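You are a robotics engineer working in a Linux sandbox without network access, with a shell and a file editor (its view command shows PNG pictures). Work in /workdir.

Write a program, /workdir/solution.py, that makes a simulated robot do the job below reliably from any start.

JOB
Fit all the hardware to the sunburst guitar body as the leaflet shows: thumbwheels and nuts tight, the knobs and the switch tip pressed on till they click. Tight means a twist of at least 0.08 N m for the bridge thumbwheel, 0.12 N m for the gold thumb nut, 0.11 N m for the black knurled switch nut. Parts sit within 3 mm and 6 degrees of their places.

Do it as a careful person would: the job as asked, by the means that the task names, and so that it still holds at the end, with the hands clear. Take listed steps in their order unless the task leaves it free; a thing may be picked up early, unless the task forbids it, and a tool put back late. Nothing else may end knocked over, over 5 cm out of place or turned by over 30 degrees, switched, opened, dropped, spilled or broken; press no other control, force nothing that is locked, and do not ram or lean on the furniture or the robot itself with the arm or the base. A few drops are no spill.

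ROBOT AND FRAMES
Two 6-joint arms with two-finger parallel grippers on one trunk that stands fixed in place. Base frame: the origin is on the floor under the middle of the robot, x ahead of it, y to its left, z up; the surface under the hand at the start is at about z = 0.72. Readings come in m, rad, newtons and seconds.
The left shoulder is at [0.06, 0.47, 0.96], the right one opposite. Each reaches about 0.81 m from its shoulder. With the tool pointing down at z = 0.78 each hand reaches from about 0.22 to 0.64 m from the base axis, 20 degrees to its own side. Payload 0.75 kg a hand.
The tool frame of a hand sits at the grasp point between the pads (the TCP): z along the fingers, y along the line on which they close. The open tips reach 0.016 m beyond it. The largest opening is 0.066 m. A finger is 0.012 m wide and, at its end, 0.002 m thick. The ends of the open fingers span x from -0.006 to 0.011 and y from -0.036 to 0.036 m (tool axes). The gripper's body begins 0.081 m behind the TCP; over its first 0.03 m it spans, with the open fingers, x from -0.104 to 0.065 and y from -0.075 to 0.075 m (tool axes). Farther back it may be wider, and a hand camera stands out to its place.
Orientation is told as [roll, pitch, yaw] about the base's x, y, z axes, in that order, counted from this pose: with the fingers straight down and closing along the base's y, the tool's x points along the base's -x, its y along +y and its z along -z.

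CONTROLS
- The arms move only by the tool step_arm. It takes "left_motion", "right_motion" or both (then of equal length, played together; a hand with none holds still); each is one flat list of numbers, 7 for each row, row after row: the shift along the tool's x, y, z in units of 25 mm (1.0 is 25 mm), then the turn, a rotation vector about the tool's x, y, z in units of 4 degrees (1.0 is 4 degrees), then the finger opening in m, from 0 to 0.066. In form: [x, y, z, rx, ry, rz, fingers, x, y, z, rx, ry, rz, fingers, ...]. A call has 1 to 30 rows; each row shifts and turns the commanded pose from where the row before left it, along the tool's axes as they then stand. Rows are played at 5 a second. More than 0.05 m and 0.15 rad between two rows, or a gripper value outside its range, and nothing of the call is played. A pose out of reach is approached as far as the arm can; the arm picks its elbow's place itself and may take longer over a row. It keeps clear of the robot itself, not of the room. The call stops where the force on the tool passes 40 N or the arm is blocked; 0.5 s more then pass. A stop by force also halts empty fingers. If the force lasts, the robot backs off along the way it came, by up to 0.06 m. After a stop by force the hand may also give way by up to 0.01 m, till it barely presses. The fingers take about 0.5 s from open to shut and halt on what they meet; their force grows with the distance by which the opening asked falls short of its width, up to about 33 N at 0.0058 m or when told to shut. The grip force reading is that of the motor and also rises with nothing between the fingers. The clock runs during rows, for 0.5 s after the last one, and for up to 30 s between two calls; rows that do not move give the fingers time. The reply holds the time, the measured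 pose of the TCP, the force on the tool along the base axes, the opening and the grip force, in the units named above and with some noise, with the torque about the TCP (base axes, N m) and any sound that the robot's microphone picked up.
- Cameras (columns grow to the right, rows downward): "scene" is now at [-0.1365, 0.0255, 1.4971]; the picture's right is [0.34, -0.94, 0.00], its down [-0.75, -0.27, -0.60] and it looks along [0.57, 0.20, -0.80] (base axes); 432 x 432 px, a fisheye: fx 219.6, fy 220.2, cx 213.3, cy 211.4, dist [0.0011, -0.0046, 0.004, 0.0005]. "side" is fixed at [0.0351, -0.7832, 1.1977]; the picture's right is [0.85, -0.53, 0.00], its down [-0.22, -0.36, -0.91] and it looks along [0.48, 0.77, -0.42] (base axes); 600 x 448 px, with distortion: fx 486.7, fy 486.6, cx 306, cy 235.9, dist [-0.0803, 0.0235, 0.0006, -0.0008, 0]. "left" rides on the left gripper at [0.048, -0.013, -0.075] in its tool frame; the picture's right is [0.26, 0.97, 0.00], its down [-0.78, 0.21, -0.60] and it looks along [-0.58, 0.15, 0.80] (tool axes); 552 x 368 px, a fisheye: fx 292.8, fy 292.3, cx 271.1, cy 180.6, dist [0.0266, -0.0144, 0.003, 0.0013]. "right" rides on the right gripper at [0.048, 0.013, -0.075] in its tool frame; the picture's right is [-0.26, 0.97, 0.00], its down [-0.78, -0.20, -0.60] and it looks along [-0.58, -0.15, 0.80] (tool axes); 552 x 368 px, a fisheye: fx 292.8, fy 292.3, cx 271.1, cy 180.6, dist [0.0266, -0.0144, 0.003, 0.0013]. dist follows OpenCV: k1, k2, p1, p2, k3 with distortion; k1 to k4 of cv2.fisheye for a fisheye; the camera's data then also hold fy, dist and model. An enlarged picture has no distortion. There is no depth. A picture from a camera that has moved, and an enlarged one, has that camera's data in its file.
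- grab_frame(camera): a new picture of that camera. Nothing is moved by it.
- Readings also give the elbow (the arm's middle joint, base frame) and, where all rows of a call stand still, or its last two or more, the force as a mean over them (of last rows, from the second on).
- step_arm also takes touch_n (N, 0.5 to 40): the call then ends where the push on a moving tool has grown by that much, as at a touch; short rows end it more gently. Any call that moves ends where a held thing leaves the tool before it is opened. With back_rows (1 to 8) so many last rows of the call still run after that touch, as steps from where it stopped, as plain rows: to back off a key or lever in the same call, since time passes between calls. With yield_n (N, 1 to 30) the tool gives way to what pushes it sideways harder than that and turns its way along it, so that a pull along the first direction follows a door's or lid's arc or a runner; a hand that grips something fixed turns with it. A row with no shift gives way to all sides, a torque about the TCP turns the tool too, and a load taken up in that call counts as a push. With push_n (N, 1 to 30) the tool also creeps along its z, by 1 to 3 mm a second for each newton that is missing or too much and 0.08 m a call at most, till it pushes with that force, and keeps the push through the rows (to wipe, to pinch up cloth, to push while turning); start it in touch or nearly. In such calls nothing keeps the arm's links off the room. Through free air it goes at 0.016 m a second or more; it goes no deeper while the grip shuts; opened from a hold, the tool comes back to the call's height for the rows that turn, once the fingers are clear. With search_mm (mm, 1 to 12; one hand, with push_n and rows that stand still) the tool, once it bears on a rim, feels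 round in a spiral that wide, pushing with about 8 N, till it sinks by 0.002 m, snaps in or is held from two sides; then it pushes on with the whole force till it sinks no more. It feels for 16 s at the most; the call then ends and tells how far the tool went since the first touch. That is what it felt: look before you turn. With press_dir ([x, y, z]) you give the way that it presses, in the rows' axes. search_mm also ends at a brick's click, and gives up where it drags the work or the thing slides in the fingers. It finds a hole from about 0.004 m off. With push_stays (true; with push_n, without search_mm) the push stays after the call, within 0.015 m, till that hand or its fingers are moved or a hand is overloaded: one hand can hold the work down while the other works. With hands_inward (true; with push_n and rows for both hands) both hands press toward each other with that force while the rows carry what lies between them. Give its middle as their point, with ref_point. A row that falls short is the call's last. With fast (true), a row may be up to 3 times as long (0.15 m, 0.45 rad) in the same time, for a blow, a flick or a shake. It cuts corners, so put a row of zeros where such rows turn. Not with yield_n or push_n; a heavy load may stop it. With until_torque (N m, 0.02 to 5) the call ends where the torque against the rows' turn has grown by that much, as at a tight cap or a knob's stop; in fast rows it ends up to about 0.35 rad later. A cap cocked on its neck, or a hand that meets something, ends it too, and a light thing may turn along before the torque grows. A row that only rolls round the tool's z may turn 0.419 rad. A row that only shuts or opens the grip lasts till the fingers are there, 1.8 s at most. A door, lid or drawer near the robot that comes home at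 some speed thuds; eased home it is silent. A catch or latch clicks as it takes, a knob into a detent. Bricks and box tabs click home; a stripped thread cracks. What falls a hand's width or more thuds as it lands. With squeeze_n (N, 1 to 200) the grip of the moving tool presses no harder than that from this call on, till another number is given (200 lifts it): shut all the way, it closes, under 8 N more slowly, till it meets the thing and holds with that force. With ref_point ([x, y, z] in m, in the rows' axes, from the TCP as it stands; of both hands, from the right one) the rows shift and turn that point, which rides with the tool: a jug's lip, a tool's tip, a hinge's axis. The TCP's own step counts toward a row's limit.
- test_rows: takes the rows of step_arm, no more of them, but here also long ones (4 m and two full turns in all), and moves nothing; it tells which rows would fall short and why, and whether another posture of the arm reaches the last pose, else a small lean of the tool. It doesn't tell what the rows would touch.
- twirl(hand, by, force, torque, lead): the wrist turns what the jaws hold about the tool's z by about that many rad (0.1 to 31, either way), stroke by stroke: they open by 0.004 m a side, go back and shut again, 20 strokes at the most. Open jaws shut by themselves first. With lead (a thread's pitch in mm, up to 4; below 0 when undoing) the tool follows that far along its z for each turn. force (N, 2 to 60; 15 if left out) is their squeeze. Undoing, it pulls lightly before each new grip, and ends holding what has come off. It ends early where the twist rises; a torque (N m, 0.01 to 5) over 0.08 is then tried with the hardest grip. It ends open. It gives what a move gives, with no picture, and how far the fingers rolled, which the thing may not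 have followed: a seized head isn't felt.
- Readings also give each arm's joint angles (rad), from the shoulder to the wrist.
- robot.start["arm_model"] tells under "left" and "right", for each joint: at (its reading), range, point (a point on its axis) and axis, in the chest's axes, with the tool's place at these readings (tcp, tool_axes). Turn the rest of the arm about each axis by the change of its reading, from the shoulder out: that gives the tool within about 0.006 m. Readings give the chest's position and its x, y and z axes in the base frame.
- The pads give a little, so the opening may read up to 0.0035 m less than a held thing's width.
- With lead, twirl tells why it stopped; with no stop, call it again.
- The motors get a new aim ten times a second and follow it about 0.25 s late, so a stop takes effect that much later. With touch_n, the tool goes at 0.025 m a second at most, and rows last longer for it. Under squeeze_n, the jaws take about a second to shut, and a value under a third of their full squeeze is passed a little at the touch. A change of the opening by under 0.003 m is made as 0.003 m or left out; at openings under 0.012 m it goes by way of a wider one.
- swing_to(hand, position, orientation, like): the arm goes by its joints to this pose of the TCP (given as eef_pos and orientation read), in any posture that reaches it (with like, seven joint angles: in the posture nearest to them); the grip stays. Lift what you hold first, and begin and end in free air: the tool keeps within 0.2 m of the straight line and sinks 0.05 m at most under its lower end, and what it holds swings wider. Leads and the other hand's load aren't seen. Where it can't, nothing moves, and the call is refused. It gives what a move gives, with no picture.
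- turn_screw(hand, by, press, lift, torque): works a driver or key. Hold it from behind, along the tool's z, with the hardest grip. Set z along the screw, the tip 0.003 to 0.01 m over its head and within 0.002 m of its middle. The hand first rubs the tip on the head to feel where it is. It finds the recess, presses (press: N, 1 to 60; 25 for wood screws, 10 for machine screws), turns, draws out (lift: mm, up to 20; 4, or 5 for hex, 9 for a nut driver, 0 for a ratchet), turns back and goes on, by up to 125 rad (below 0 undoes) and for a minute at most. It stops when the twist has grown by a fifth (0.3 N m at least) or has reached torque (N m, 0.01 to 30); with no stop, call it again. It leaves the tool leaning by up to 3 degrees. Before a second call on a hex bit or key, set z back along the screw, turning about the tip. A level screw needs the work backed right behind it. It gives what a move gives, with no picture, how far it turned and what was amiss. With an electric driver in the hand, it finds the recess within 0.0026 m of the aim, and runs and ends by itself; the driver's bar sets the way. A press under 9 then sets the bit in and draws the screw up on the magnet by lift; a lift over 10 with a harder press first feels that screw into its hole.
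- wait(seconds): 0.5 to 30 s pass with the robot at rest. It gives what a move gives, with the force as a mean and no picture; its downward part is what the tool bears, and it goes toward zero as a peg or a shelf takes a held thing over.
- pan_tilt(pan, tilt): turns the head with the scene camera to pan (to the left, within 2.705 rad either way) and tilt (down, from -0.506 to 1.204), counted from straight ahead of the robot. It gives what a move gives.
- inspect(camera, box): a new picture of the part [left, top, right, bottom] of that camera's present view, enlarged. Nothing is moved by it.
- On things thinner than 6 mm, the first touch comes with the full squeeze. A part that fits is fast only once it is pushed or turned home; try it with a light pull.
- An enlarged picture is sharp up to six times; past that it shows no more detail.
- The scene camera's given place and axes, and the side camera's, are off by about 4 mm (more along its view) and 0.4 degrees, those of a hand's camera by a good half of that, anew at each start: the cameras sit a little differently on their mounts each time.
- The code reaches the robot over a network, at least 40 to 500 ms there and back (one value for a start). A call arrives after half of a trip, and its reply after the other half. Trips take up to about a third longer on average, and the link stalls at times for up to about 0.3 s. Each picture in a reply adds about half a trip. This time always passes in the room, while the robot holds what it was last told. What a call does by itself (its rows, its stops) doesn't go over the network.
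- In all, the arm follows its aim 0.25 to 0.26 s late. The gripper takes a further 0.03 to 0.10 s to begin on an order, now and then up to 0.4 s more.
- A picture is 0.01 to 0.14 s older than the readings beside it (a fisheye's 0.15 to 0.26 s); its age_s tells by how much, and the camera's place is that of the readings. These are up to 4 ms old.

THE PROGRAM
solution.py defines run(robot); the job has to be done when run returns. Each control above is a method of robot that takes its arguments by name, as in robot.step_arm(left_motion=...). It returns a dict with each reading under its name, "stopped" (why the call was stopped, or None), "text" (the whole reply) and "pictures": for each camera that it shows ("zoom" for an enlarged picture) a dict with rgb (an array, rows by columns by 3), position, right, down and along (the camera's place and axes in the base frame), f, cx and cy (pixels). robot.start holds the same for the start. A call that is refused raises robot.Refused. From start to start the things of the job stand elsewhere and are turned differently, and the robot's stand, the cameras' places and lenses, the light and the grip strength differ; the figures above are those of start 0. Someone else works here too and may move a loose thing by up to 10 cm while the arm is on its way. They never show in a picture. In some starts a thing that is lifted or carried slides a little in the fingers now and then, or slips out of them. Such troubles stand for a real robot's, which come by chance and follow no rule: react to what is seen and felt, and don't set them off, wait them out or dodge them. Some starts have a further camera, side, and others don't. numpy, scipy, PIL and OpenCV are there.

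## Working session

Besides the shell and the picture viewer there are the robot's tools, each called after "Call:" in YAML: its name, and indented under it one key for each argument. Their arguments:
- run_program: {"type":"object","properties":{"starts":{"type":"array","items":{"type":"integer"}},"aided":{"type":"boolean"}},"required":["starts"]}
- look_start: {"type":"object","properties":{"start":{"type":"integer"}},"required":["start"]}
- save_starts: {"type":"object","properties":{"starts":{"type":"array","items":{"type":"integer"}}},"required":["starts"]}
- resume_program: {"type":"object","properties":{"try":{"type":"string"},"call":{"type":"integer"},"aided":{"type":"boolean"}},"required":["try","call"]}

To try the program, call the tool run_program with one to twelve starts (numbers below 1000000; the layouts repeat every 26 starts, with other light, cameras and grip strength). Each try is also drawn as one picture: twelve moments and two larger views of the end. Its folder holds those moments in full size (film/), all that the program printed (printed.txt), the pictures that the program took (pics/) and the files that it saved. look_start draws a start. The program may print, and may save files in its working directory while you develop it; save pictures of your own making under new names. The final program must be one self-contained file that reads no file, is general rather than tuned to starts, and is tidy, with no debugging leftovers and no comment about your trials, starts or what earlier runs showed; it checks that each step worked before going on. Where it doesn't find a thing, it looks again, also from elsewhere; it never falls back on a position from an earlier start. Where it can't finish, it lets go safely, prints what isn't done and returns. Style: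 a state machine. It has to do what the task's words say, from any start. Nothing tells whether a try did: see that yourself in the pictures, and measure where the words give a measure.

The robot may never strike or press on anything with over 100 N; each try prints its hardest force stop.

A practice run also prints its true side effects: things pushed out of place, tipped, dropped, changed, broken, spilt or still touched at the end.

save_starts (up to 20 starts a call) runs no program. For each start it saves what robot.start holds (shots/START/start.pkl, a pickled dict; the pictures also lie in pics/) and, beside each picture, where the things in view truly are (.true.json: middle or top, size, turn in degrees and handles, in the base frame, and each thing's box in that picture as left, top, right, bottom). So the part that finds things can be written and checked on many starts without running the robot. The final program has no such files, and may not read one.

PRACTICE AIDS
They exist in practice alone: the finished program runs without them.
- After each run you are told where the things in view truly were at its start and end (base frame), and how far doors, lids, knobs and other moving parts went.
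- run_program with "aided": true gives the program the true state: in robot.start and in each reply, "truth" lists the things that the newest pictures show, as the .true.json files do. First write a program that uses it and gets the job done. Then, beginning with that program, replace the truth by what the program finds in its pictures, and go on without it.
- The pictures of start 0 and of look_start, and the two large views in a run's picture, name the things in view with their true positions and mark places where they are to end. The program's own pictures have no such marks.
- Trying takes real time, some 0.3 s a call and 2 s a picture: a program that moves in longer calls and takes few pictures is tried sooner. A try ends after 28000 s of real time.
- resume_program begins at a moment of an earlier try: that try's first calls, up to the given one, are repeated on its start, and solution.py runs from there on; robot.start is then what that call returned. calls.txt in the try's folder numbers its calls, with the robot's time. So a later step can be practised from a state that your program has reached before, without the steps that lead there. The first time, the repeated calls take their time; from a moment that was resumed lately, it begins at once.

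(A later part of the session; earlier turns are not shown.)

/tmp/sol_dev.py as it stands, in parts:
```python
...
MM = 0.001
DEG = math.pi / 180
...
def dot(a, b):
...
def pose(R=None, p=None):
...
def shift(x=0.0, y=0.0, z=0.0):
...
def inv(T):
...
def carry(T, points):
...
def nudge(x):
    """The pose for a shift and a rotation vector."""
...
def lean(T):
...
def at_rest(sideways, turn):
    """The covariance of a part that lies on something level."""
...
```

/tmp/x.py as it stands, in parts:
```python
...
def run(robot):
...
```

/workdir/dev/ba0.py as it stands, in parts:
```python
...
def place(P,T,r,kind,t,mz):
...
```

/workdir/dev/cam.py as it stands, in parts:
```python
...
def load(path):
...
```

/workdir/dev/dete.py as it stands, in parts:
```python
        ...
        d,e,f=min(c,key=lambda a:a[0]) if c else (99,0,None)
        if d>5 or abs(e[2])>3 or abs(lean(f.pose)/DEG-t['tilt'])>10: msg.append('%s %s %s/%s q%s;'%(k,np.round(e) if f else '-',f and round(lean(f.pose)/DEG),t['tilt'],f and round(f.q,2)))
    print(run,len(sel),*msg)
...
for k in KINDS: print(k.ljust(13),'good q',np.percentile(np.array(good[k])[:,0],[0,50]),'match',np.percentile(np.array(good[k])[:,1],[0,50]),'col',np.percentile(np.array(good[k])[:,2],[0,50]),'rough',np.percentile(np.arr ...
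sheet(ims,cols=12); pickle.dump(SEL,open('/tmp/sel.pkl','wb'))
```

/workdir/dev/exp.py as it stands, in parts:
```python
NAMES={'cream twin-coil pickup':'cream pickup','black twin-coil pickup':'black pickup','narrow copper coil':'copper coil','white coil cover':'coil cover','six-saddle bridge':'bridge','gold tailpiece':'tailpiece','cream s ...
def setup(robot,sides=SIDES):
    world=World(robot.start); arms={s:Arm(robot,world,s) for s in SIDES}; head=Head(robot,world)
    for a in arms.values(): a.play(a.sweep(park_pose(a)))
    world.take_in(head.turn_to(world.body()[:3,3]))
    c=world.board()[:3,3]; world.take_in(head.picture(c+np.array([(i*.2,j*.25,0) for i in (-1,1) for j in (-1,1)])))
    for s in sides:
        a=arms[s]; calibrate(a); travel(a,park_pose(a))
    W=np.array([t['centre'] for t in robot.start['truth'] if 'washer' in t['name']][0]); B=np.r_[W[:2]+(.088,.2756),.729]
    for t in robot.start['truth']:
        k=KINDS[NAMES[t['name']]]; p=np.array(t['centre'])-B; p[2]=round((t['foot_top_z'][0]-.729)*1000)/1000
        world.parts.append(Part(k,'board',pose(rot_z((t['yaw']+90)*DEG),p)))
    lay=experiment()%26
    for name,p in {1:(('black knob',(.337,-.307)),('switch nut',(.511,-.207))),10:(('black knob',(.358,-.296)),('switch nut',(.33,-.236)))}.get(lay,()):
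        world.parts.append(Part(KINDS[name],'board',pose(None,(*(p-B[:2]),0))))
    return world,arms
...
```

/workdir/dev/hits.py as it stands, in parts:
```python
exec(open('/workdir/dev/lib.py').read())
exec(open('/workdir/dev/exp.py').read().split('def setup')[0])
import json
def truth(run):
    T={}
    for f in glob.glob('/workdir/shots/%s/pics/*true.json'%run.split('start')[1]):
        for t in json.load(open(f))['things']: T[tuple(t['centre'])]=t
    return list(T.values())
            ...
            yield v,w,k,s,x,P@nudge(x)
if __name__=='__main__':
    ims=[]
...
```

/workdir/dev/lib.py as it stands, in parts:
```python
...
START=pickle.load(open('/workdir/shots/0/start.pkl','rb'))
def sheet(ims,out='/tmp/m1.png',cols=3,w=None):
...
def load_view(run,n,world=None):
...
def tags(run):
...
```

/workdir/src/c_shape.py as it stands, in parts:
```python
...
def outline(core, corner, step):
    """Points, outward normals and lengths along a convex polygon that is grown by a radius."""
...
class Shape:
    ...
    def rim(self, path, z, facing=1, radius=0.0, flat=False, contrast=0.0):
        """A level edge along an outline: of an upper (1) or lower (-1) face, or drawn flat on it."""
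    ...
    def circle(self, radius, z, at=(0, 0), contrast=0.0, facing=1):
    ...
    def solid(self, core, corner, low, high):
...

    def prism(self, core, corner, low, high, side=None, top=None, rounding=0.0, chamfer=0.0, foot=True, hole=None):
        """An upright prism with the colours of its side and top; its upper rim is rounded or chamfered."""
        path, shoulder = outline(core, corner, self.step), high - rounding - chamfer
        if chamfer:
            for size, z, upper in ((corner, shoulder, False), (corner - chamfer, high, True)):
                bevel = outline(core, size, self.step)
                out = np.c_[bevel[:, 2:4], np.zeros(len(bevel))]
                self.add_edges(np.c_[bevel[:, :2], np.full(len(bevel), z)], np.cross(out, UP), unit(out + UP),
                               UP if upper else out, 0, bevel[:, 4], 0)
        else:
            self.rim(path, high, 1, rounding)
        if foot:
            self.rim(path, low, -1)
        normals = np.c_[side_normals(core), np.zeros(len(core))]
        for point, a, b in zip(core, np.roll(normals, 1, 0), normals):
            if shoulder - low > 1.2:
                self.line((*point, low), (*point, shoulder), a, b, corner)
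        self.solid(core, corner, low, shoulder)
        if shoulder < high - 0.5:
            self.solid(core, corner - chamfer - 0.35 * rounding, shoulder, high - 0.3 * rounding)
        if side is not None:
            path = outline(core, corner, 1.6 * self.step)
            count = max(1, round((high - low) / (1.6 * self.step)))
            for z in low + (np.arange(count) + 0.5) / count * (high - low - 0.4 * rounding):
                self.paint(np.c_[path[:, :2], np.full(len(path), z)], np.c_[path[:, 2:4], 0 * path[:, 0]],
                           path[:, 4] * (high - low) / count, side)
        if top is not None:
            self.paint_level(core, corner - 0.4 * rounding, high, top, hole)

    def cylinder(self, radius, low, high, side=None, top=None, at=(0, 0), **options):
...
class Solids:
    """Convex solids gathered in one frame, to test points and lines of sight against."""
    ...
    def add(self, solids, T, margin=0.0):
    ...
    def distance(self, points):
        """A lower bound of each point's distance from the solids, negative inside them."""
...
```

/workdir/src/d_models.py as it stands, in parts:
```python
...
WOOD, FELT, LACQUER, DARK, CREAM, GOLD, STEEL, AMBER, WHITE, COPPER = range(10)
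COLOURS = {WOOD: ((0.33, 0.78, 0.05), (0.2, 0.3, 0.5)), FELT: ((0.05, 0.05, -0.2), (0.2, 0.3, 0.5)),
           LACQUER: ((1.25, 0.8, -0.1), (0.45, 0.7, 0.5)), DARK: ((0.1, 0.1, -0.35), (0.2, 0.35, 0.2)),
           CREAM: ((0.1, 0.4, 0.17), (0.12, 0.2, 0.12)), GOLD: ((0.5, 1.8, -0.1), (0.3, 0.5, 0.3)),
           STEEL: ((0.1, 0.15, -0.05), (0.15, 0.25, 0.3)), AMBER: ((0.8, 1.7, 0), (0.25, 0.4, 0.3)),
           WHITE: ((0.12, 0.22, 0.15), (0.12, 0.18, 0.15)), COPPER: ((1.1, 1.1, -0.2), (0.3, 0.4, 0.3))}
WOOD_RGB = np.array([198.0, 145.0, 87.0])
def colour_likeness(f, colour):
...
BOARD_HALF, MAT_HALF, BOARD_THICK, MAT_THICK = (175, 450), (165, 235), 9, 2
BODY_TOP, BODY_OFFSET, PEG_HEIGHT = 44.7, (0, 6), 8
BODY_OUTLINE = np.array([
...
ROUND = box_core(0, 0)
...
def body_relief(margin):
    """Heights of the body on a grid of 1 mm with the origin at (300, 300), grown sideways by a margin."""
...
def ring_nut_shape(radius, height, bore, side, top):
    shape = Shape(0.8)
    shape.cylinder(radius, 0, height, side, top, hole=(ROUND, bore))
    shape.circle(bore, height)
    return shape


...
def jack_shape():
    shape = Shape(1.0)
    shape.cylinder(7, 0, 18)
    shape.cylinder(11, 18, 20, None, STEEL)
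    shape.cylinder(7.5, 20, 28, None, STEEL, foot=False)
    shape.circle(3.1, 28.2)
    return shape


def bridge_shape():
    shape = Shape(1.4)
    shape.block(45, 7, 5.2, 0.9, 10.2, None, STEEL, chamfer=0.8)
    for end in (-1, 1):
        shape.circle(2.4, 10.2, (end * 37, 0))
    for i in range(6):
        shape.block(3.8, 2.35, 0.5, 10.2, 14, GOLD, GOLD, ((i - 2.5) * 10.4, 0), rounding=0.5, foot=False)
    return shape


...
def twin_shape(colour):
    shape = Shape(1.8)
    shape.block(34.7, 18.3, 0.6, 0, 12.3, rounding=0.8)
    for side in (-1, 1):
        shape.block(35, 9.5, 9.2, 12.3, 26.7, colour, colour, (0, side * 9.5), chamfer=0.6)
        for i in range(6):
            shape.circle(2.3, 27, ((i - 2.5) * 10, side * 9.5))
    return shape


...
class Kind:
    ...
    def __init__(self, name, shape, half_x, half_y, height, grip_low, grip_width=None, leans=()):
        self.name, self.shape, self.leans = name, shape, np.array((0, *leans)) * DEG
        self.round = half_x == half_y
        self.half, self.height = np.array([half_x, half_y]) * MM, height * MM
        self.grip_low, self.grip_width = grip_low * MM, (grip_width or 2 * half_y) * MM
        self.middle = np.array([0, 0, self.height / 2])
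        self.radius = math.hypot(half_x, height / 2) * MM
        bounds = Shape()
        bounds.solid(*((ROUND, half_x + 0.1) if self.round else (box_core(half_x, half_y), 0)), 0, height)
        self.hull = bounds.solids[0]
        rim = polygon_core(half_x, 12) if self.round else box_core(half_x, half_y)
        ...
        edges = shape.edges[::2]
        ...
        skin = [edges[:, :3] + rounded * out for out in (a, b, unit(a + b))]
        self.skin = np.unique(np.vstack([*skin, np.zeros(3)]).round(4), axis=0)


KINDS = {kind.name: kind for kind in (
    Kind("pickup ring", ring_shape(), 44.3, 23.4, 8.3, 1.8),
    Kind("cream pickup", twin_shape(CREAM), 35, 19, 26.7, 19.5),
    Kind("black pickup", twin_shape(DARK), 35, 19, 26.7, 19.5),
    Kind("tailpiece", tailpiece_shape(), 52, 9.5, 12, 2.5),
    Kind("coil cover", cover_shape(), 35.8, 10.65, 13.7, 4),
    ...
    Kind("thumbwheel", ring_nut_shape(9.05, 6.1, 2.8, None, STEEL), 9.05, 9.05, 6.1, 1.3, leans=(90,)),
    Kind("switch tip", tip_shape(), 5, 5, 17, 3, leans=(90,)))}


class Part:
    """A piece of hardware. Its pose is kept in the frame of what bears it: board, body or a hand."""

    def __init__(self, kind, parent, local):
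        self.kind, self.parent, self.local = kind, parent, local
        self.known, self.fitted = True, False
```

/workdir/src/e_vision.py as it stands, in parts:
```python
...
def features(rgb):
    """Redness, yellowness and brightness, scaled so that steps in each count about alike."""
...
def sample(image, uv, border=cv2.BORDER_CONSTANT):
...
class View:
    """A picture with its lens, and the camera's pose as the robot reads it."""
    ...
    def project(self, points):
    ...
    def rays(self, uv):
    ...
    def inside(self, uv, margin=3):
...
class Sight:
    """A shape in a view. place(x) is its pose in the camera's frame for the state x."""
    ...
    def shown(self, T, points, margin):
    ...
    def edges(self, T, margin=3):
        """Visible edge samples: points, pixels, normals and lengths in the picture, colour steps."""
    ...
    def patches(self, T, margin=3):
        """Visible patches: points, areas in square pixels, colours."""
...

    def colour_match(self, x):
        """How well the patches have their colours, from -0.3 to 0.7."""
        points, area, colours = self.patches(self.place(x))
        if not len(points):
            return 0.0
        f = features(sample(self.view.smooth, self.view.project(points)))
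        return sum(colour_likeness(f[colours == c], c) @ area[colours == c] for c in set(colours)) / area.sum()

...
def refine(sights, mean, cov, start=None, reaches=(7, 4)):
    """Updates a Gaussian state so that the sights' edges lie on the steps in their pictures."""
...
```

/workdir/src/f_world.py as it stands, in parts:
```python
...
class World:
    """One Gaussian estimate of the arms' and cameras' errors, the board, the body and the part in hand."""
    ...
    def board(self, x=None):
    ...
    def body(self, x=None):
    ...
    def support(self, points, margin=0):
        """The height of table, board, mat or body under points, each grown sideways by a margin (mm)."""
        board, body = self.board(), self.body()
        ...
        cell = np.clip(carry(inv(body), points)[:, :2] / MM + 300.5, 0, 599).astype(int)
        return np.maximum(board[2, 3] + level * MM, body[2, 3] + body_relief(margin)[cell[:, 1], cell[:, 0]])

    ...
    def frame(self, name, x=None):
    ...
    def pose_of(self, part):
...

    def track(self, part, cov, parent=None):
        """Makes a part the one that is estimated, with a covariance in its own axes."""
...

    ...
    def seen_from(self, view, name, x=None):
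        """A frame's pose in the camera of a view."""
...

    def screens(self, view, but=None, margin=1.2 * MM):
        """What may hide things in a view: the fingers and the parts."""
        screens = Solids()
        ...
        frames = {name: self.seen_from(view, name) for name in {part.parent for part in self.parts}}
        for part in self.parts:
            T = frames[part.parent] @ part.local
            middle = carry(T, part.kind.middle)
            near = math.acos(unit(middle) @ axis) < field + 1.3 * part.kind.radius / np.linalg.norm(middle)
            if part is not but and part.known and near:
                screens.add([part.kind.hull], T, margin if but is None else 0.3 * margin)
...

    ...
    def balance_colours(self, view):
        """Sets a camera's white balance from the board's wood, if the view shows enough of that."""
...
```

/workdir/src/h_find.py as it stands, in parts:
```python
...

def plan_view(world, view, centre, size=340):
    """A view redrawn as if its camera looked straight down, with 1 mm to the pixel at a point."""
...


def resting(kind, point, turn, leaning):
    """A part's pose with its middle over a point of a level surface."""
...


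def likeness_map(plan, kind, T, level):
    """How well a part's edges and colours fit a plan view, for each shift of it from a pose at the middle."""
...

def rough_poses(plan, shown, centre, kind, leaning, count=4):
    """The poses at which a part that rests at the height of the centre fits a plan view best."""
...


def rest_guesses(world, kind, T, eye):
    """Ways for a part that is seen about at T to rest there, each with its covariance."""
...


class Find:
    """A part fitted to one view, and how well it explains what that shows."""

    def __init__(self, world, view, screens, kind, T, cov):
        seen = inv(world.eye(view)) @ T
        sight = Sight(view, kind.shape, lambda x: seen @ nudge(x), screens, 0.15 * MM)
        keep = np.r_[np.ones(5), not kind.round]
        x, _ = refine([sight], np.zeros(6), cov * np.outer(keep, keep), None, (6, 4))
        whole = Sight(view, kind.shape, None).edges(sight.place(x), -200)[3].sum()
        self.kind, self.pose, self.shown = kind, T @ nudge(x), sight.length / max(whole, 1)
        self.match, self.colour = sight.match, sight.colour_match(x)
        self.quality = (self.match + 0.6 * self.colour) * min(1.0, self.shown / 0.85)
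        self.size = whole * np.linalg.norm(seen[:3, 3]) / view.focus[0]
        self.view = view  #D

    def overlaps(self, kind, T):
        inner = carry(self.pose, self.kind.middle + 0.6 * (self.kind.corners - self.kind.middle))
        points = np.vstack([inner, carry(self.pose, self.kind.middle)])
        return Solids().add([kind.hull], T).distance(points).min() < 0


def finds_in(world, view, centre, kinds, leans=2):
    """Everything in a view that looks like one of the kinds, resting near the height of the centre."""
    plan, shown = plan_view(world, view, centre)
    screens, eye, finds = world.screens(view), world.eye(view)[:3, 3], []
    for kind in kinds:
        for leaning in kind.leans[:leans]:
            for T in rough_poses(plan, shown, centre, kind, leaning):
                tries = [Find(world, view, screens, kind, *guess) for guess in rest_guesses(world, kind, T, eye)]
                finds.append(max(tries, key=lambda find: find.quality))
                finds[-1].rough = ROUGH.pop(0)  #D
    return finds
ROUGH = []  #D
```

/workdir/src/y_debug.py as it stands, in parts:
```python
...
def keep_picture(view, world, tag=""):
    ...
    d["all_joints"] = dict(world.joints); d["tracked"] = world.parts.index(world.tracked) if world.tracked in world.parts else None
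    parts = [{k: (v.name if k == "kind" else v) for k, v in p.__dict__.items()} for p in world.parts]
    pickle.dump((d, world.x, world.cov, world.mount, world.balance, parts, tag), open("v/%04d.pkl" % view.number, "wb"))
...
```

```bash
cd /workdir && cat > dev/sub.py <<'E'
def sub(f,a,b,n=1):
    f='/workdir/'+f if not f.startswith('/') else f
    s=open(f).read(); assert a in s,(f,a); assert n==0 or s.count(a)==n,(f,a,s.count(a)); open(f,'w').write(s.replace(a,b))
E
python3 - <<'E'
exec(open('/workdir/dev/sub.py').read())
sub('src/c_shape.py','''    def prism(self, core, corner, low, high, side=None, top=None, rounding=0.0, chamfer=0.0, foot=True, hole=None):
        """An upright prism with the colours of its side and top; its upper rim is rounded or chamfered."""
        path, shoulder = outline(core, corner, self.step), high - rounding - chamfer
''','''    def prism(self, core, corner, low, high, side=None, top=None, rounding=0.0, chamfer=0.0, foot=True, hole=None,
              mirror=False):
        """An upright prism with the colours of its side and top; its upper rim is rounded or chamfered.

        A side that mirrors the ground hardly stands out from it, so its edges count for less.
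        """
        path, shoulder = outline(core, corner, self.step), high - rounding - chamfer
''')
sub('src/c_shape.py','''            self.rim(path, high, 1, rounding)
        if foot:''','''            self.rim(path, high, 1, rounding)
        upper = len(self.edges)
        if foot:''')
sub('src/c_shape.py','''        self.solid(core, corner, low, shoulder)
        if shoulder''','''        self.edges[upper:, 13] *= 0.35 if mirror else 1
        self.solid(core, corner, low, shoulder)
        if shoulder''')
sub('src/c_shape.py','for size, z, upper in ((corner, shoulder, False), (corner - chamfer, high, True)):','for size, z, inner in ((corner, shoulder, False), (corner - chamfer, high, True)):')
sub('src/c_shape.py','UP if upper else out, 0, bevel[:, 4], 0)','UP if inner else out, 0, bevel[:, 4] * (0.35 if mirror and not inner else 1), 0)')
sub('src/d_models.py','shape.cylinder(7, 0, 18)','shape.cylinder(7, 0, 18, mirror=True)')
sub('src/d_models.py','None, STEEL, chamfer=0.8)','None, STEEL, chamfer=0.8, mirror=True)')
sub('src/d_models.py','0, 12.3, rounding=0.8)','0, 12.3, rounding=0.8, mirror=True)')
sub('src/d_models.py','shape.cylinder(radius, 0, height, side, top, hole=(ROUND, bore))','shape.cylinder(radius, 0, height, side, top, hole=(ROUND, bore), mirror=side is None)')
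sub('src/d_models.py','''DARK: ((0.1, 0.1, -0.35), (0.2, 0.35, 0.2)),
           CREAM: ((0.1, 0.4, 0.17), (0.12, 0.2, 0.12)), GOLD: ((0.5, 1.8, -0.1), (0.3, 0.5, 0.3)),
           STEEL: ((0.1, 0.15, -0.05), (0.15, 0.25, 0.3)), AMBER: ((0.8, 1.7, 0), (0.25, 0.4, 0.3)),
           WHITE: ((0.12, 0.22, 0.15), (0.12, 0.18, 0.15)), COPPER: ((1.1, 1.1, -0.2), (0.3, 0.4, 0.3))}''','''DARK: ((0.15, 0.3, -0.23), (0.15, 0.27, 0.17)),
           CREAM: ((0.11, 0.47, 0.18), (0.11, 0.17, 0.11)), GOLD: ((0.55, 1.55, -0.1), (0.25, 0.42, 0.25)),
           STEEL: ((0.16, 0.36, 0.0), (0.15, 0.28, 0.3)), AMBER: ((0.66, 1.45, -0.03), (0.17, 0.33, 0.15)),
           WHITE: ((0.06, 0.21, 0.21), (0.11, 0.17, 0.11)), COPPER: ((0.62, 0.77, -0.19), (0.17, 0.22, 0.14))}''')
sub('src/d_models.py','''        self.known, self.fitted = True, False''','''        self.fitted, self.find = False, None''')
sub('src/f_world.py','part is not but and part.known and near','part is not but and near')
sub('src/f_world.py','''    def screens(self, view, but=None, margin=1.2 * MM):
        """What may hide things in a view: the fingers and the parts."""''','''    def screens(self, view, but=None, margin=1.2 * MM, parts=None):
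        """What may hide things in a view: the fingers and the parts."""''')
sub('src/f_world.py','''        for part in self.parts:
            T = frames''','''        for part in self.parts if parts is None else parts:
            T = frames''')
s=open('/workdir/src/h_find.py').read()
head=s[:s.index('def plan_view')]
rest=s[s.index('def resting'):s.index('def rough_poses')]
guess=s[s.index('def rest_guesses'):s.index('class Find')]
new=head+'''class Tile:
    """A view to search for parts in, with its camera's place on the board and what hides things from it."""

    def __init__(self, world, view):
        self.world, self.view = world, view
        self.place = inv(world.board()) @ world.eye(view)
        self.screens = world.screens(view, parts=[part for part in world.parts if part.fitted])
        self.screens.add(world.body_solids, world.seen_from(view, "body"), -1.5 * MM)

    def eye(self):
        return self.world.board() @ self.place

    def plan(self, height, size=340):
        """The view redrawn as if from straight above, 1 mm to the pixel at a height; its middle; where parts may lie."""
        eye, view = self.eye(), self.view
        down, ray = pose(np.diag([1.0, -1.0, -1.0]), eye[:3, 3]), eye[:3, :3] @ view.rays(view.size / 2)
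        centre = eye[:3, 3] + ray * (height - eye[2, 3]) / ray[2]
        middle = carry(inv(down), centre) / MM
        origin = size / 2 - middle[:2]
        grid = np.dstack([*(np.indices((size, size))[::-1] - origin[:, None, None]), np.full((size, size), middle[2])])
        uv = view.project(grid @ (inv(eye) @ down)[:3, :3].T)
        plan = View({"rgb": sample(view.smooth, uv, cv2.BORDER_REPLICATE), "f": middle[2], "cx": origin[0],
                     "cy": origin[1], "right": down[:3, 0], "down": down[:3, 1], "along": down[:3, 2],
                     "position": eye[:3, 3]}, "plan")
        points = carry(down, grid.reshape(-1, 3) * MM)
        level = (abs(self.world.support(points) - height) < 0.016) & (points[:, 0] > NEAR_EDGE)
        return plan, centre, view.inside(uv, 10) & level.reshape(size, size)

    def rough_poses(self, kinds, leans):
        """Kinds of parts with the poses at which they fit the view best."""
        for height in (self.world.board()[2, 3], self.world.body()[2, 3]):
            plan, centre, ground = self.plan(height)
            for kind in kinds if ground.mean() > 0.04 else ():
                for leaning in kind.leans[:leans]:
                    yield from ((kind, T) for T in peaks(plan, ground, centre, kind, leaning))


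'''+rest+'''def peaks(plan, ground, centre, kind, leaning, count=3):
    """The poses at which a part that rests at the height of the centre fits a plan view best."""
    level = 0 if kind.round else 1
    turns = np.arange(0, 180, 6) if level else np.arange(0, 360, 20) if math.sin(leaning) > 0.5 else [0]
    poses = [resting(kind, centre, turn * DEG, leaning) for turn in turns]
    scores = np.array([likeness_map(plan, kind, T, level) for T in poses])
    best = scores.max(0) * ground[::2 ** level, ::2 ** level]
    for _ in range(count):
        row, column = np.unravel_index(best.argmax(), best.shape)
        if best[row, column] < 0.42:
            break
        T = poses[scores[:, row, column].argmax()]
        step = (np.array([column, row]) * 2 ** level - plan.size / 2) * (1, -1)
        yield shift(*(step * (plan.read[2, 3] - T[2, 3] - kind.height) / plan.focus)) @ T
        cv2.circle(best, (int(column), int(row)), int(kind.half[1] / MM + 6) // 2 ** level, 0, -1)


'''+guess+'''class Find:
    """A part fitted to the tiles that show it, and how well it explains them."""

    def __init__(self, tiles, kind, T, cov):
        self.kind, self.pose, sights, shown = kind, T, [], []
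        for tile in tiles:
            seen, at = inv(tile.eye()) @ T, 6 + 2 * len(sights)
            if tile.view.inside(tile.view.project(seen[:3, 3]), -20):
                sight = Sight(tile.view, kind.shape, lambda x, seen=seen, at=at: shift(*x[at:at + 2]) @ seen @ nudge(x[:6]),
                              tile.screens, 0.15 * MM)
                share = sight.edges(seen)[3].sum() / Sight(tile.view, kind.shape, None).edges(seen, -300)[3].sum()
                if share > 0.55:
                    sights.append(sight)
                    shown.append(share ** 2)
        self.views, self.quality, self.merit = sum(shown), 0.0, -1.0
        if sights:
            keep = np.r_[np.ones(5), not kind.round]
            prior = np.eye(6 + 2 * len(sights)) * (0.8 * MM) ** 2
            prior[:6, :6] = cov * np.outer(keep, keep)
            x, _ = refine(sights, np.zeros(len(prior)), prior, None, (7, 4))
            fits = [sight.quality(x) for sight in sights]
            self.pose = T @ nudge(x[:6])
            self.quality = (np.dot(fits, shown) + 0.4 * 0.35) / (self.views + 0.4) - 0.06 * (lean(self.pose) > 0.2)
            self.merit = (self.quality - 0.35) * kind.radius ** 0.4
            self.fits, self.sights, self.x = fits, sights, x  #D

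    def overlaps(self, solids):
        inner = self.kind.middle + 0.6 * (np.vstack([self.kind.corners, self.kind.middle]) - self.kind.middle)
        return solids.distance(carry(self.pose, inner)).min() < 0

    def like(self, kind, T):
        """Whether a part at a pose would be this find again."""
        return (kind is self.kind and np.linalg.norm(carry(T, kind.middle) - carry(self.pose, kind.middle)) < 5 * MM
                and T[:3, 2] @ self.pose[:3, 2] > 0.9 and (kind.round or abs(T[:3, 0] @ self.pose[:3, 0]) > 0.98))


def take_stock(world, tiles, kinds, leans=2):
    """Searches tiles for some kinds of parts, and brings the world's loose parts up to date."""
    finds = []
    for part in world.loose():
        T = world.pose_of(part)
        again = Find(tiles, part.kind, T, at_rest(1.5, 3))
        part.find.pose = T
        finds.append(again if again.views > 0.8 else part.find)
    for tile in tiles:
        for kind, T in tile.rough_poses(kinds, leans):
            if not any(find.quality > 0.65 and find.views > 1.3 and find.like(kind, T) for find in finds):
                guesses = rest_guesses(world, kind, T, tile.eye()[:3, 3])
                if max(Find([tile], kind, *guess).quality for guess in guesses[:2]) > 0.38:
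                    finds.append(max((Find(tiles, kind, *guess) for guess in guesses), key=lambda find: find.quality))
    world.parts, world.tracked = [part for part in world.parts if part.fitted], None
    taken = Solids().add(world.fittings.solids, world.body(), 2 * MM)
    for part in world.parts:
        taken.add([part.kind.hull], world.pose_of(part))
    for find in sorted(finds, key=lambda find: -find.merit):
        wanted = COUNTS[find.kind.name] > sum(part.kind is find.kind for part in world.parts)
        if wanted and find.quality > 0.45 and not find.overlaps(taken):
            parent = "body" if find.pose[2, 3] > world.body()[2, 3] - 0.02 else "board"
            world.parts.append(Part(find.kind, parent, inv(world.frame(parent)) @ find.pose, find))
            taken.add([find.kind.hull], find.pose)
    world.finds = finds  #D
'''
open('/workdir/src/h_find.py','w').write(new)
sub('src/d_models.py','''    def __init__(self, kind, parent, local):
        self.kind, self.parent, self.local = kind, parent, local
        self.fitted, self.find = False, None''','''    def __init__(self, kind, parent, local, find):
        self.kind, self.parent, self.local, self.find = kind, parent, local, find
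        self.fitted = False''')
sub('src/d_models.py','''

class Part:''','''COUNTS = {name: 1 + (name in ("pickup ring", "black knob", "amber knob", "thumb nut", "thumbwheel")) for name in KINDS}


class Part:''')
sub('src/d_models.py','''BODY_TOP, BODY_OFFSET''','''NEAR_EDGE = 0.2
BODY_TOP, BODY_OFFSET''')
sub('src/e_vision.py','''    def colour_match(self, x):
        """How well the patches have their colours, from -0.3 to 0.7."""
        points, area, colours = self.patches(self.place(x))
        if not len(points):
            return 0.0
        f = features(sample(self.view.smooth, self.view.project(points)))
        return sum(colour_likeness(f[colours == c], c) @ area[colours == c] for c in set(colours)) / area.sum()''','''    def quality(self, x):
        """The share of the edges that were found, with a bonus for patches that have their colours."""
        points, area, colours = self.patches(self.place(x))
        if not len(points):
            return self.match
        f = features(sample(self.view.smooth, self.view.project(points)))
        coloured = sum(colour_likeness(f[colours == c], c) @ area[colours == c] for c in set(colours))
        return self.match + 0.6 * coloured / area.sum()''')
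sub('src/f_world.py','''    def track(self, part''','''    def loose(self, kind=None):
        return [part for part in self.parts if not part.fitted and kind in (None, part.kind)]

    def track(self, part''')
sub('src/y_debug.py','''for k, v in p.__dict__.items()} for p''','''for k, v in p.__dict__.items() if k != "find"} for p''')
E
cat > dev/det.py <<'E'
exec(open('/workdir/dev/lib.py').read())
exec(open('/workdir/dev/exp.py').read().split('def setup')[0])
import json,time,collections
from multiprocessing import Pool
def truth(run):
    T={}
    for f in glob.glob('/workdir/shots/%s/pics/*true.json'%run.split('start')[1]):
        for t in json.load(open(f))['things']: T[tuple(t['centre'])]=t
    return list(T.values())
def one(run):
    t0=time.time(); tiles=[]; w=World(START); ims=[]
    for n,p in tags(run)['tile']:
        x=load_view(run,n+1)[1].x; v,w=load_view(run,n,w); w.x=x; w.parts=[]; w.balance_colours(v); tiles.append(Tile(w,v))
    take_stock(w,tiles,list(KINDS.values())); dt=time.time()-t0
    T=truth(run); W=np.array([t['centre'] for t in T if 'washer' in t['name']][0]); B=np.r_[W[:2]+(.088,.2756),.729]; msg=[]
    for t in T:
        k=NAMES[t['name']]; c=[(np.linalg.norm((e:=(carry(f.local,f.kind.middle)+B-t['centre'])*1e3)[:2]),e,f) for f in w.parts if f.kind.name==k]
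        d,e,f=min(c,key=lambda a:a[0]) if c else (99,0,None)
        if d>5.5 or abs(e[2])>3 or abs(lean(f.local)/DEG-t['tilt'])>10: msg.append('%s %s %s/%s q%s;'%(k,np.round(e) if f else '-',f and round(lean(f.local)/DEG),t['tilt'],f and round(f.find.quality,2)))
    good=[(p.kind.name,p.find.quality,p.find.views) for p in w.parts]; bad=[]
    for f in w.finds:
        if not any(p.kind is f.kind and f.overlaps(Solids().add([p.kind.hull],p.find.pose)) for p in w.parts):
            bad.append((f.kind.name,f.quality,not any(f.overlaps(Solids().add([p.kind.hull],p.find.pose)) for p in w.parts)))
    for p in w.parts:
        f=p.find
        if f.kind.name in ('switch tip',) or lean(f.pose)>.2 or f.quality<.6:
            s=f.sights[int(np.argmax(f.fits))]; v=s.view; S=s.place(f.x); c=carry(S,f.kind.middle); u=v.project(c); k=65/(max(.022,f.kind.radius*1.2)/c[2]*v.focus[0]); M=np.array([[k,0,65-k*u[0]],[0,k,65-k*u[1]]]); im=cv2.warpAffine(v.rgb,M,(130,130),flags=cv2.INTER_CUBIC)
            for u in s.edges(S)[1][::2]: cv2.circle(im,tuple(int(c) for c in M@np.r_[u,1]),0,(0,255,0),-1)
            cv2.putText(im,'%s %.2f %d %.1f'%(run[9:],f.quality,lean(f.pose)/DEG,f.views),(2,10),0,.4,(255,255,255)); cv2.putText(im,f.kind.name,(2,125),0,.4,(255,255,255)); ims.append(im)
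    print(run,len(w.parts),'%.0f s'%dt,len(w.finds),*msg,flush=True); return good,bad,ims,[(p.kind.name,p.local) for p in w.parts]
if __name__=='__main__':
    np.set_printoptions(precision=2)
    runs=sorted(r for r in os.listdir('runs') if r.startswith(sys.argv[1])); R=Pool(2).map(one,runs,1)
    good=sum((r[0] for r in R),[]); bad=sum((r[1] for r in R),[])
    for k in KINDS: print(k.ljust(13),'good',np.percentile([g[1] for g in good if g[0]==k],[0,20,50]),'bad any %.2f free %.2f'%(max([b[1] for b in bad if b[0]==k]+[0]),max([b[1] for b in bad if b[0]==k and b[2]]+[0])))
    sheet(sum((r[2] for r in R),[]),cols=12); pickle.dump({run:r[3] for run,r in zip(runs,R)},open('/tmp/sel.pkl','wb'))
E
python3 dev/det.py 017
```

```text
017_start0 20 27 s 120 tailpiece [-3.  1.  8.] 6/0 q0.53;
017_start1 20 28 s 131 thumb nut [-1.  4.  2.] 90/0 q0.51;
017_start10 18 27 s 121 coil cover [-3. -0. -9.] 0/0 q0.95; thumb nut [-63.  70.  -9.] 1/0 q0.72; amber knob [54. -4.  5.] 0/90 q0.98;
017_start12 19 28 s 116 tailpiece [ 2.  1. -9.] 3/0 q0.72; jack [-187.  117.   20.] 11/77 q0.45; amber knob [ -55. -116.   -8.] 2/0 q0.91;
017_start13 18 27 s 118 jack - None/77 qNone;
017_start2 20 27 s 110 jack [-0. -2. -9.] 1/0 q0.71;
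017_start3 17 27 s 113 copper coil - None/0 qNone; jack - None/0 qNone; thumb nut [103.  63.  -0.] 1/0 q0.78;
017_start4 19 27 s 99 cream pickup - None/0 qNone;
017_start6 19 29 s 124 copper coil [-2.  1.  4.] 1/0 q0.79; thumb nut [-165.  135.   -9.] 0/0 q0.64;
017_start7 18 30 s 134 thumbwheel [297. -52.   9.] 1/0 q0.71; thumb nut [236. -67.   9.] 1/0 q0.61; amber knob [ -2. -95.   1.] 1/0 q0.87;
017_start8 20 28 s 120
017_start9 19 29 s 122 copper coil - None/0 qNone; thumb nut [ 239. -156.    3.] 79/0 q0.59; thumb nut [ 3. -1. -9.] 0/0 q0.82;
pickup ring   good [0.79 0.88 0.9 ] bad any 0.00 free 0.00
cream pickup  good [0.6  0.62 0.65] bad any 0.00 free 0.00
black pickup  good [0.55 0.59 0.64] bad any 0.44 free 0.39
tailpiece     good [0.53 0.73 0.82] bad any 0.00 free 0.00
coil cover    good [0.7  0.89 0.96] bad any 0.55 free 0.51
copper coil   good [0.69 0.73 0.76] bad any 0.65 free 0.45
bridge        good [0.46 0.53 0.58] bad any 0.43 free 0.42
washer        good [0.87 0.97 1.  ] bad any 0.51 free 0.00
black knob    good [0.47 0.58 0.65] bad any 0.75 free 0.49
amber knob    good [0.62 0.75 0.87] bad any 0.69 free 0.48
jack          good [0.45 0.63 0.67] bad any 0.52 free 0.44
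thumb nut     good [0.51 0.63 0.75] bad any 0.66 free 0.56
switch nut    good [0.58 0.63 0.69] bad any 0.72 free 0.67
thumbwheel    good [0.56 0.69 0.74] bad any 0.68 free 0.62
switch tip    good [0.47 0.56 0.74] bad any 0.72 free 0.61
```

View /tmp/m1.png

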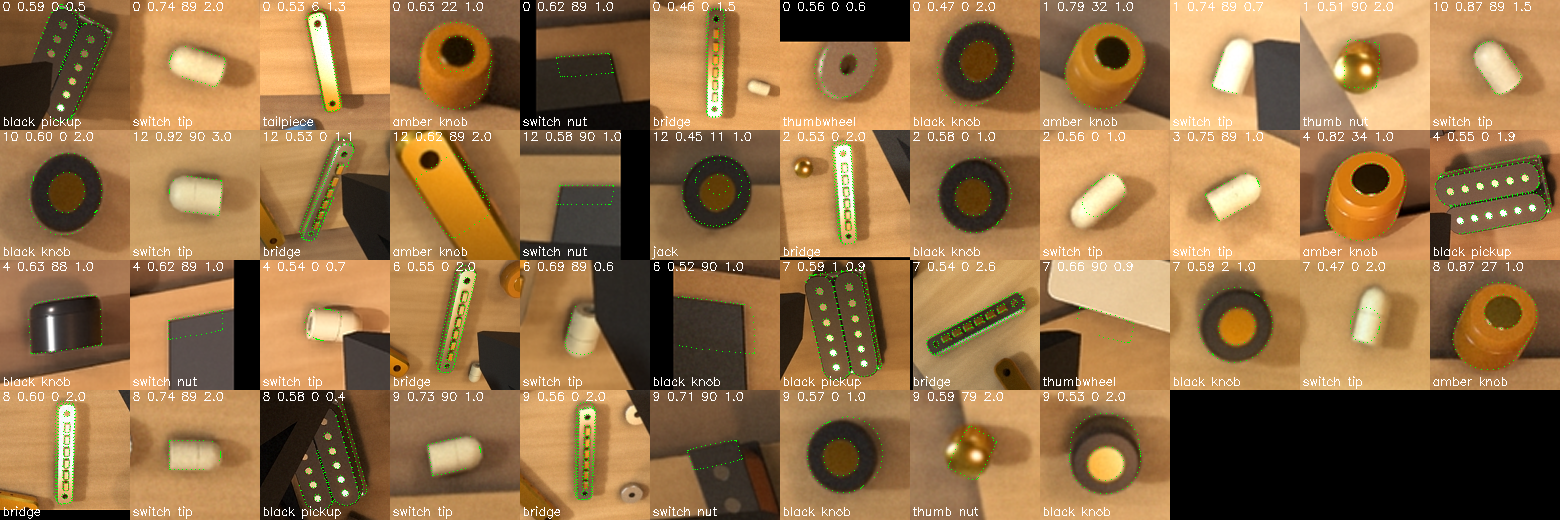

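```bash
cd /workdir && python3 - <<'E'
exec(open('/workdir/dev/sub.py').read())
sub('src/f_world.py','body_relief(margin)[cell','body_relief(max(margin, 0))[cell')
sub('src/h_find.py','''            fits = [sight.quality(x) for sight in sights]
            self.pose = T @ nudge(x[:6])
            self.quality = (np.dot(fits, shown) + 0.4 * 0.35) / (self.views + 0.4) - 0.06 * (lean(self.pose) > 0.2)
''','''            fits = [sight.quality(x) - 0.6 * spill(sight, kind, x) for sight in sights]
            self.pose = T @ nudge(x[:6])
            self.quality = (np.dot(fits, shown) + 0.4 * 0.35) / (self.views + 0.4) - oddness(tiles[0].world, kind, self.pose)
''')
sub('src/h_find.py','''class Find:''','''def spill(sight, kind, x):
    """How much of what surrounds a part's outline has the part's own colour."""
    T = sight.place(x)
    rim = cv2.convexHull(np.float32(sight.view.project(carry(T, kind.skin))))[:, 0]
    path = outline(rim[::1 + len(rim) // 12].astype(float), 2.5 * MM * sight.view.focus[0] / T[2, 3], 6.0)
    path = path[sight.view.inside(path[:, :2])]
    if not len(path):
        return 0.0
    likeness = colour_likeness(features(sample(sight.view.smooth, path[:, :2])), kind.colour)
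    return max(0.0, np.average(likeness, weights=path[:, 4]) + 0.15)


def oddness(world, kind, T):
    """How unlikely it is that a part rests in a pose: sunk in, afloat, overhanging or off its foot."""
    points, middle = carry(T, kind.skin), carry(T, kind.middle)[None]
    sunk = (world.support(points, -3) - points[:, 2]).max() > 3.5 * MM
    afloat = (points[:, 2] - world.support(points, 3)).min() > 3.5 * MM
    overhanging = lean(T) < 4 * DEG and T[2, 3] - world.support(middle, 4)[0] > 5 * MM
    return 0.15 * (sunk or (afloat or overhanging) and kind.name != "washer") + kind.unusual(lean(T))


class Find:''')
sub('src/d_models.py','''        self.skin = np.unique(np.vstack([*skin, np.zeros(3)]).round(4), axis=0)
''','''        self.skin = np.unique(np.vstack([*skin, np.zeros(3)]).round(4), axis=0)
        self.colour = np.bincount(shape.patches[:, 7].astype(int), shape.patches[:, 6]).argmax()

    def unusual(self, leaning):
        """A handicap for a lean: a part mostly rests on its foot, a slender one on its side."""
        return 0.07 * ((leaning > 0.2) != (self.name == "switch tip"))
''')
E
python3 dev/det.py 017;  python3 /tmp/a.py >/dev/null; cat > /tmp/a.py <<'E'
exec(open('/workdir/dev/lib.py').read())
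ims=[]; S=pickle.load(open('/tmp/sel.pkl','rb'))
for a in sys.argv[1:]:
    run,side=a.split(':')
    for n,p in tags(run)['tile']:
        v,w=load_view(run,n); w2=load_view(run,n+1)[1]; w.x=w2.x; w.balance_colours(v)
        if v.camera[0]==side:
            im=np.clip(v.rgb*w.balance[v.camera],0,255).astype(np.uint8)
            for k,L in S[run]:
                for u in Sight(v,KINDS[k].shape,None).edges(w.seen_from(v,'board')@L)[1][::2]: cv2.circle(im,tuple(int(c) for c in u),0,(0,255,0),-1)
            ims.append(im)
sheet(ims,'/tmp/m2.png',cols=len(ims)//len(sys.argv[1:]),w=400)
E
python3 /tmp/a.py 017_start3:r 017_start3:l 017_start7:r 017_start10:r
```

```text
017_start0 20 28 s 73
017_start1 20 29 s 81 thumb nut [-1.  4.  2.] 90/0 q0.48;
017_start10 18 29 s 70 thumb nut [-63.  70.  -9.] 1/0 q0.72; amber knob [54. -4.  5.] 0/90 q0.98;
017_start12 17 29 s 62 jack - None/77 qNone; amber knob [ -55. -116.   -8.] 2/0 q0.91;
017_start13 18 29 s 71 jack - None/77 qNone;
017_start2 20 29 s 67
017_start3 17 27 s 80 copper coil - None/0 qNone; jack - None/0 qNone; thumb nut [103.  63.  -0.] 1/0 q0.78;
017_start4 19 28 s 62 cream pickup - None/0 qNone;
017_start6 18 29 s 69 thumb nut [-165.  135.   -9.] 0/0 q0.64;
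017_start7 16 29 s 74 bridge - None/0 qNone; thumbwheel [121. -88.  15.] 91/0 q0.6; thumb nut [236. -67.   9.] 1/0 q0.61; amber knob [ -2. -95.   1.] 1/0 q0.87;
017_start8 20 29 s 71
017_start9 19 30 s 76 copper coil - None/0 qNone;
pickup ring   good [0.79 0.88 0.9 ] bad any 0.00 free 0.00
cream pickup  good [0.6  0.62 0.65] bad any 0.00 free 0.00
black pickup  good [0.55 0.59 0.62] bad any 0.44 free 0.00
tailpiece     good [0.5  0.71 0.82] bad any 0.00 free 0.00
coil cover    good [0.7  0.89 0.94] bad any 0.53 free 0.46
copper coil   good [0.67 0.72 0.75] bad any 0.62 free 0.45
bridge        good [0.46 0.53 0.6 ] bad any 0.44 free 0.44
washer        good [0.87 0.97 1.  ] bad any 0.00 free 0.00
black knob    good [0.47 0.58 0.65] bad any 0.70 free 0.44
amber knob    good [0.62 0.78 0.87] bad any 0.63 free 0.00
jack          good [0.55 0.56 0.61] bad any 0.41 free 0.00
thumb nut     good [0.48 0.63 0.75] bad any 0.53 free 0.00
switch nut    good [0.53 0.6  0.66] bad any 0.65 free 0.54
thumbwheel    good [0.56 0.67 0.71] bad any 0.59 free 0.59
switch tip    good [0.47 0.7  0.8 ] bad any 0.72 free 0.60
```

View /tmp/m2.png

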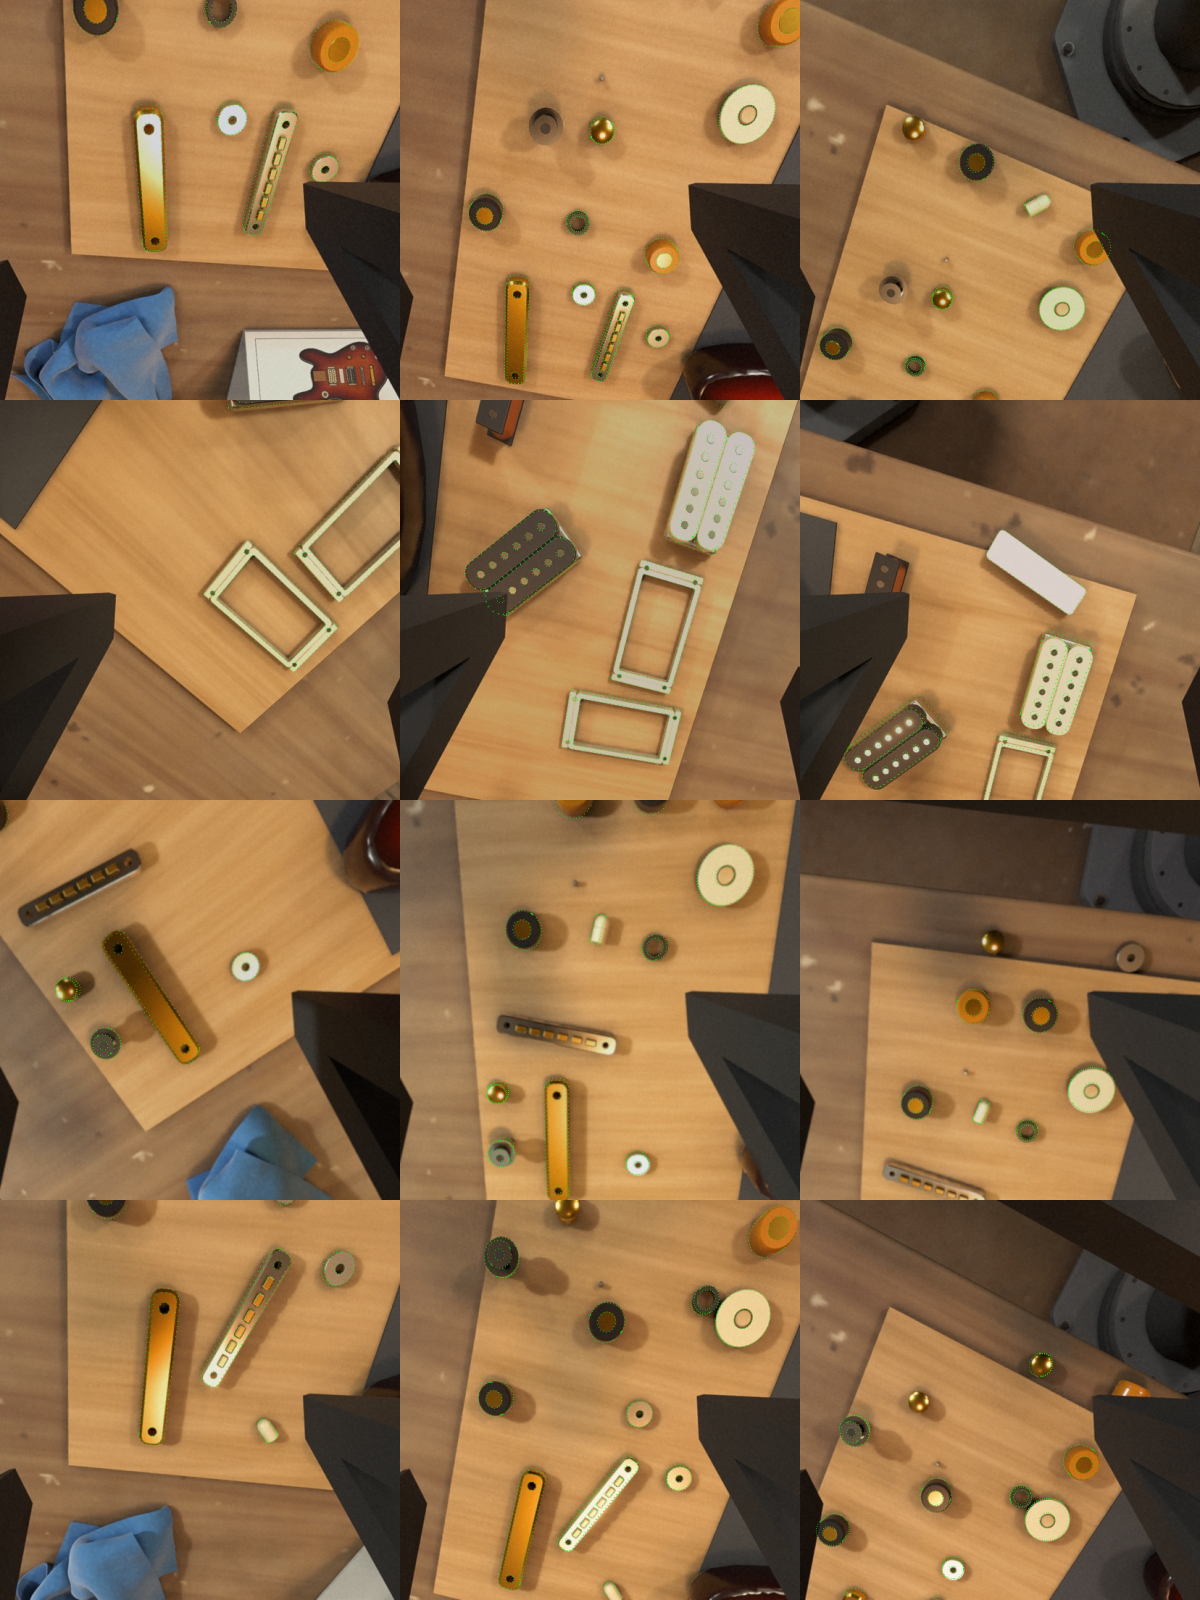

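```bash
cd /workdir && python3 - <<'E'
exec(open('/workdir/dev/sub.py').read())
sub('src/h_find.py','def peaks(plan, ground, centre, kind, leaning, count=3):','def peaks(plan, ground, centre, kind, leaning):')
sub('src/h_find.py','''    for _ in range(count):
        row, column''','''    for _ in range(4 if level or leaning else 10):
        row, column''')
sub('src/h_find.py','best[row, column] < 0.42','best[row, column] < 0.36')
sub('src/h_find.py','''            if not any(find.quality > 0.65 and find.views > 1.3 and find.like(kind, T) for find in finds):
''','''            if not any(find.rules_out(kind, T) for find in finds):
''')
sub('src/h_find.py','''    def like(self, kind, T):
        """Whether a part at a pose would be this find again."""
        return (kind is self.kind and np.linalg.norm(carry(T, kind.middle) - carry(self.pose, kind.middle)) < 5 * MM
                and T[:3, 2] @ self.pose[:3, 2] > 0.9 and (kind.round or abs(T[:3, 0] @ self.pose[:3, 0]) > 0.98))
''','''    def rules_out(self, kind, T):
        """Whether this find is good enough to spare the trial of a part at a pose in its place."""
        off = abs(carry(inv(self.pose), carry(T, kind.middle))[:2])
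        return self.quality > 0.72 and kind.radius <= self.kind.radius and (off < self.kind.half).all() and (
            kind is not self.kind or self.views > 1.3)
''')
E
python3 dev/det.py 017
```

```text
017_start1 20 30 s 56
017_start0 20 31 s 72
017_start10 19 29 s 49 amber knob [54. -4.  5.] 0/90 q0.98;
017_start12 17 31 s 59 jack - None/77 qNone; amber knob [ -55. -116.   -8.] 2/0 q0.91;
017_start13 18 30 s 56 jack - None/77 qNone;
017_start2 20 29 s 50
017_start3 19 32 s 65 copper coil - None/0 qNone;
017_start4 19 33 s 59 cream pickup - None/0 qNone;
017_start6 19 34 s 56
017_start7 18 34 s 77 bridge - None/0 qNone; thumbwheel [121. -88.  15.] 91/0 q0.6; amber knob [ -2. -95.   1.] 1/0 q0.87;
017_start8 20 32 s 51
017_start9 19 33 s 65 copper coil - None/0 qNone;
pickup ring   good [0.79 0.88 0.9 ] bad any 0.32 free 0.32
cream pickup  good [0.6  0.62 0.65] bad any 0.43 free 0.00
black pickup  good [0.55 0.59 0.62] bad any 0.44 free 0.00
tailpiece     good [0.5  0.71 0.82] bad any 0.00 free 0.00
coil cover    good [0.7  0.89 0.94] bad any 0.53 free 0.46
copper coil   good [0.71 0.72 0.77] bad any 0.62 free 0.45
bridge        good [0.46 0.53 0.6 ] bad any 0.44 free 0.44
washer        good [0.87 0.97 1.  ] bad any 0.00 free 0.00
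black knob    good [0.47 0.58 0.65] bad any 0.70 free 0.44
amber knob    good [0.62 0.78 0.87] bad any 0.59 free 0.00
jack          good [0.47 0.55 0.59] bad any 0.41 free 0.40
thumb nut     good [0.56 0.68 0.76] bad any 0.42 free 0.00
switch nut    good [0.53 0.6  0.67] bad any 0.54 free 0.54
thumbwheel    good [0.56 0.67 0.72] bad any 0.59 free 0.59
switch tip    good [0.46 0.49 0.8 ] bad any 0.59 free 0.53
```

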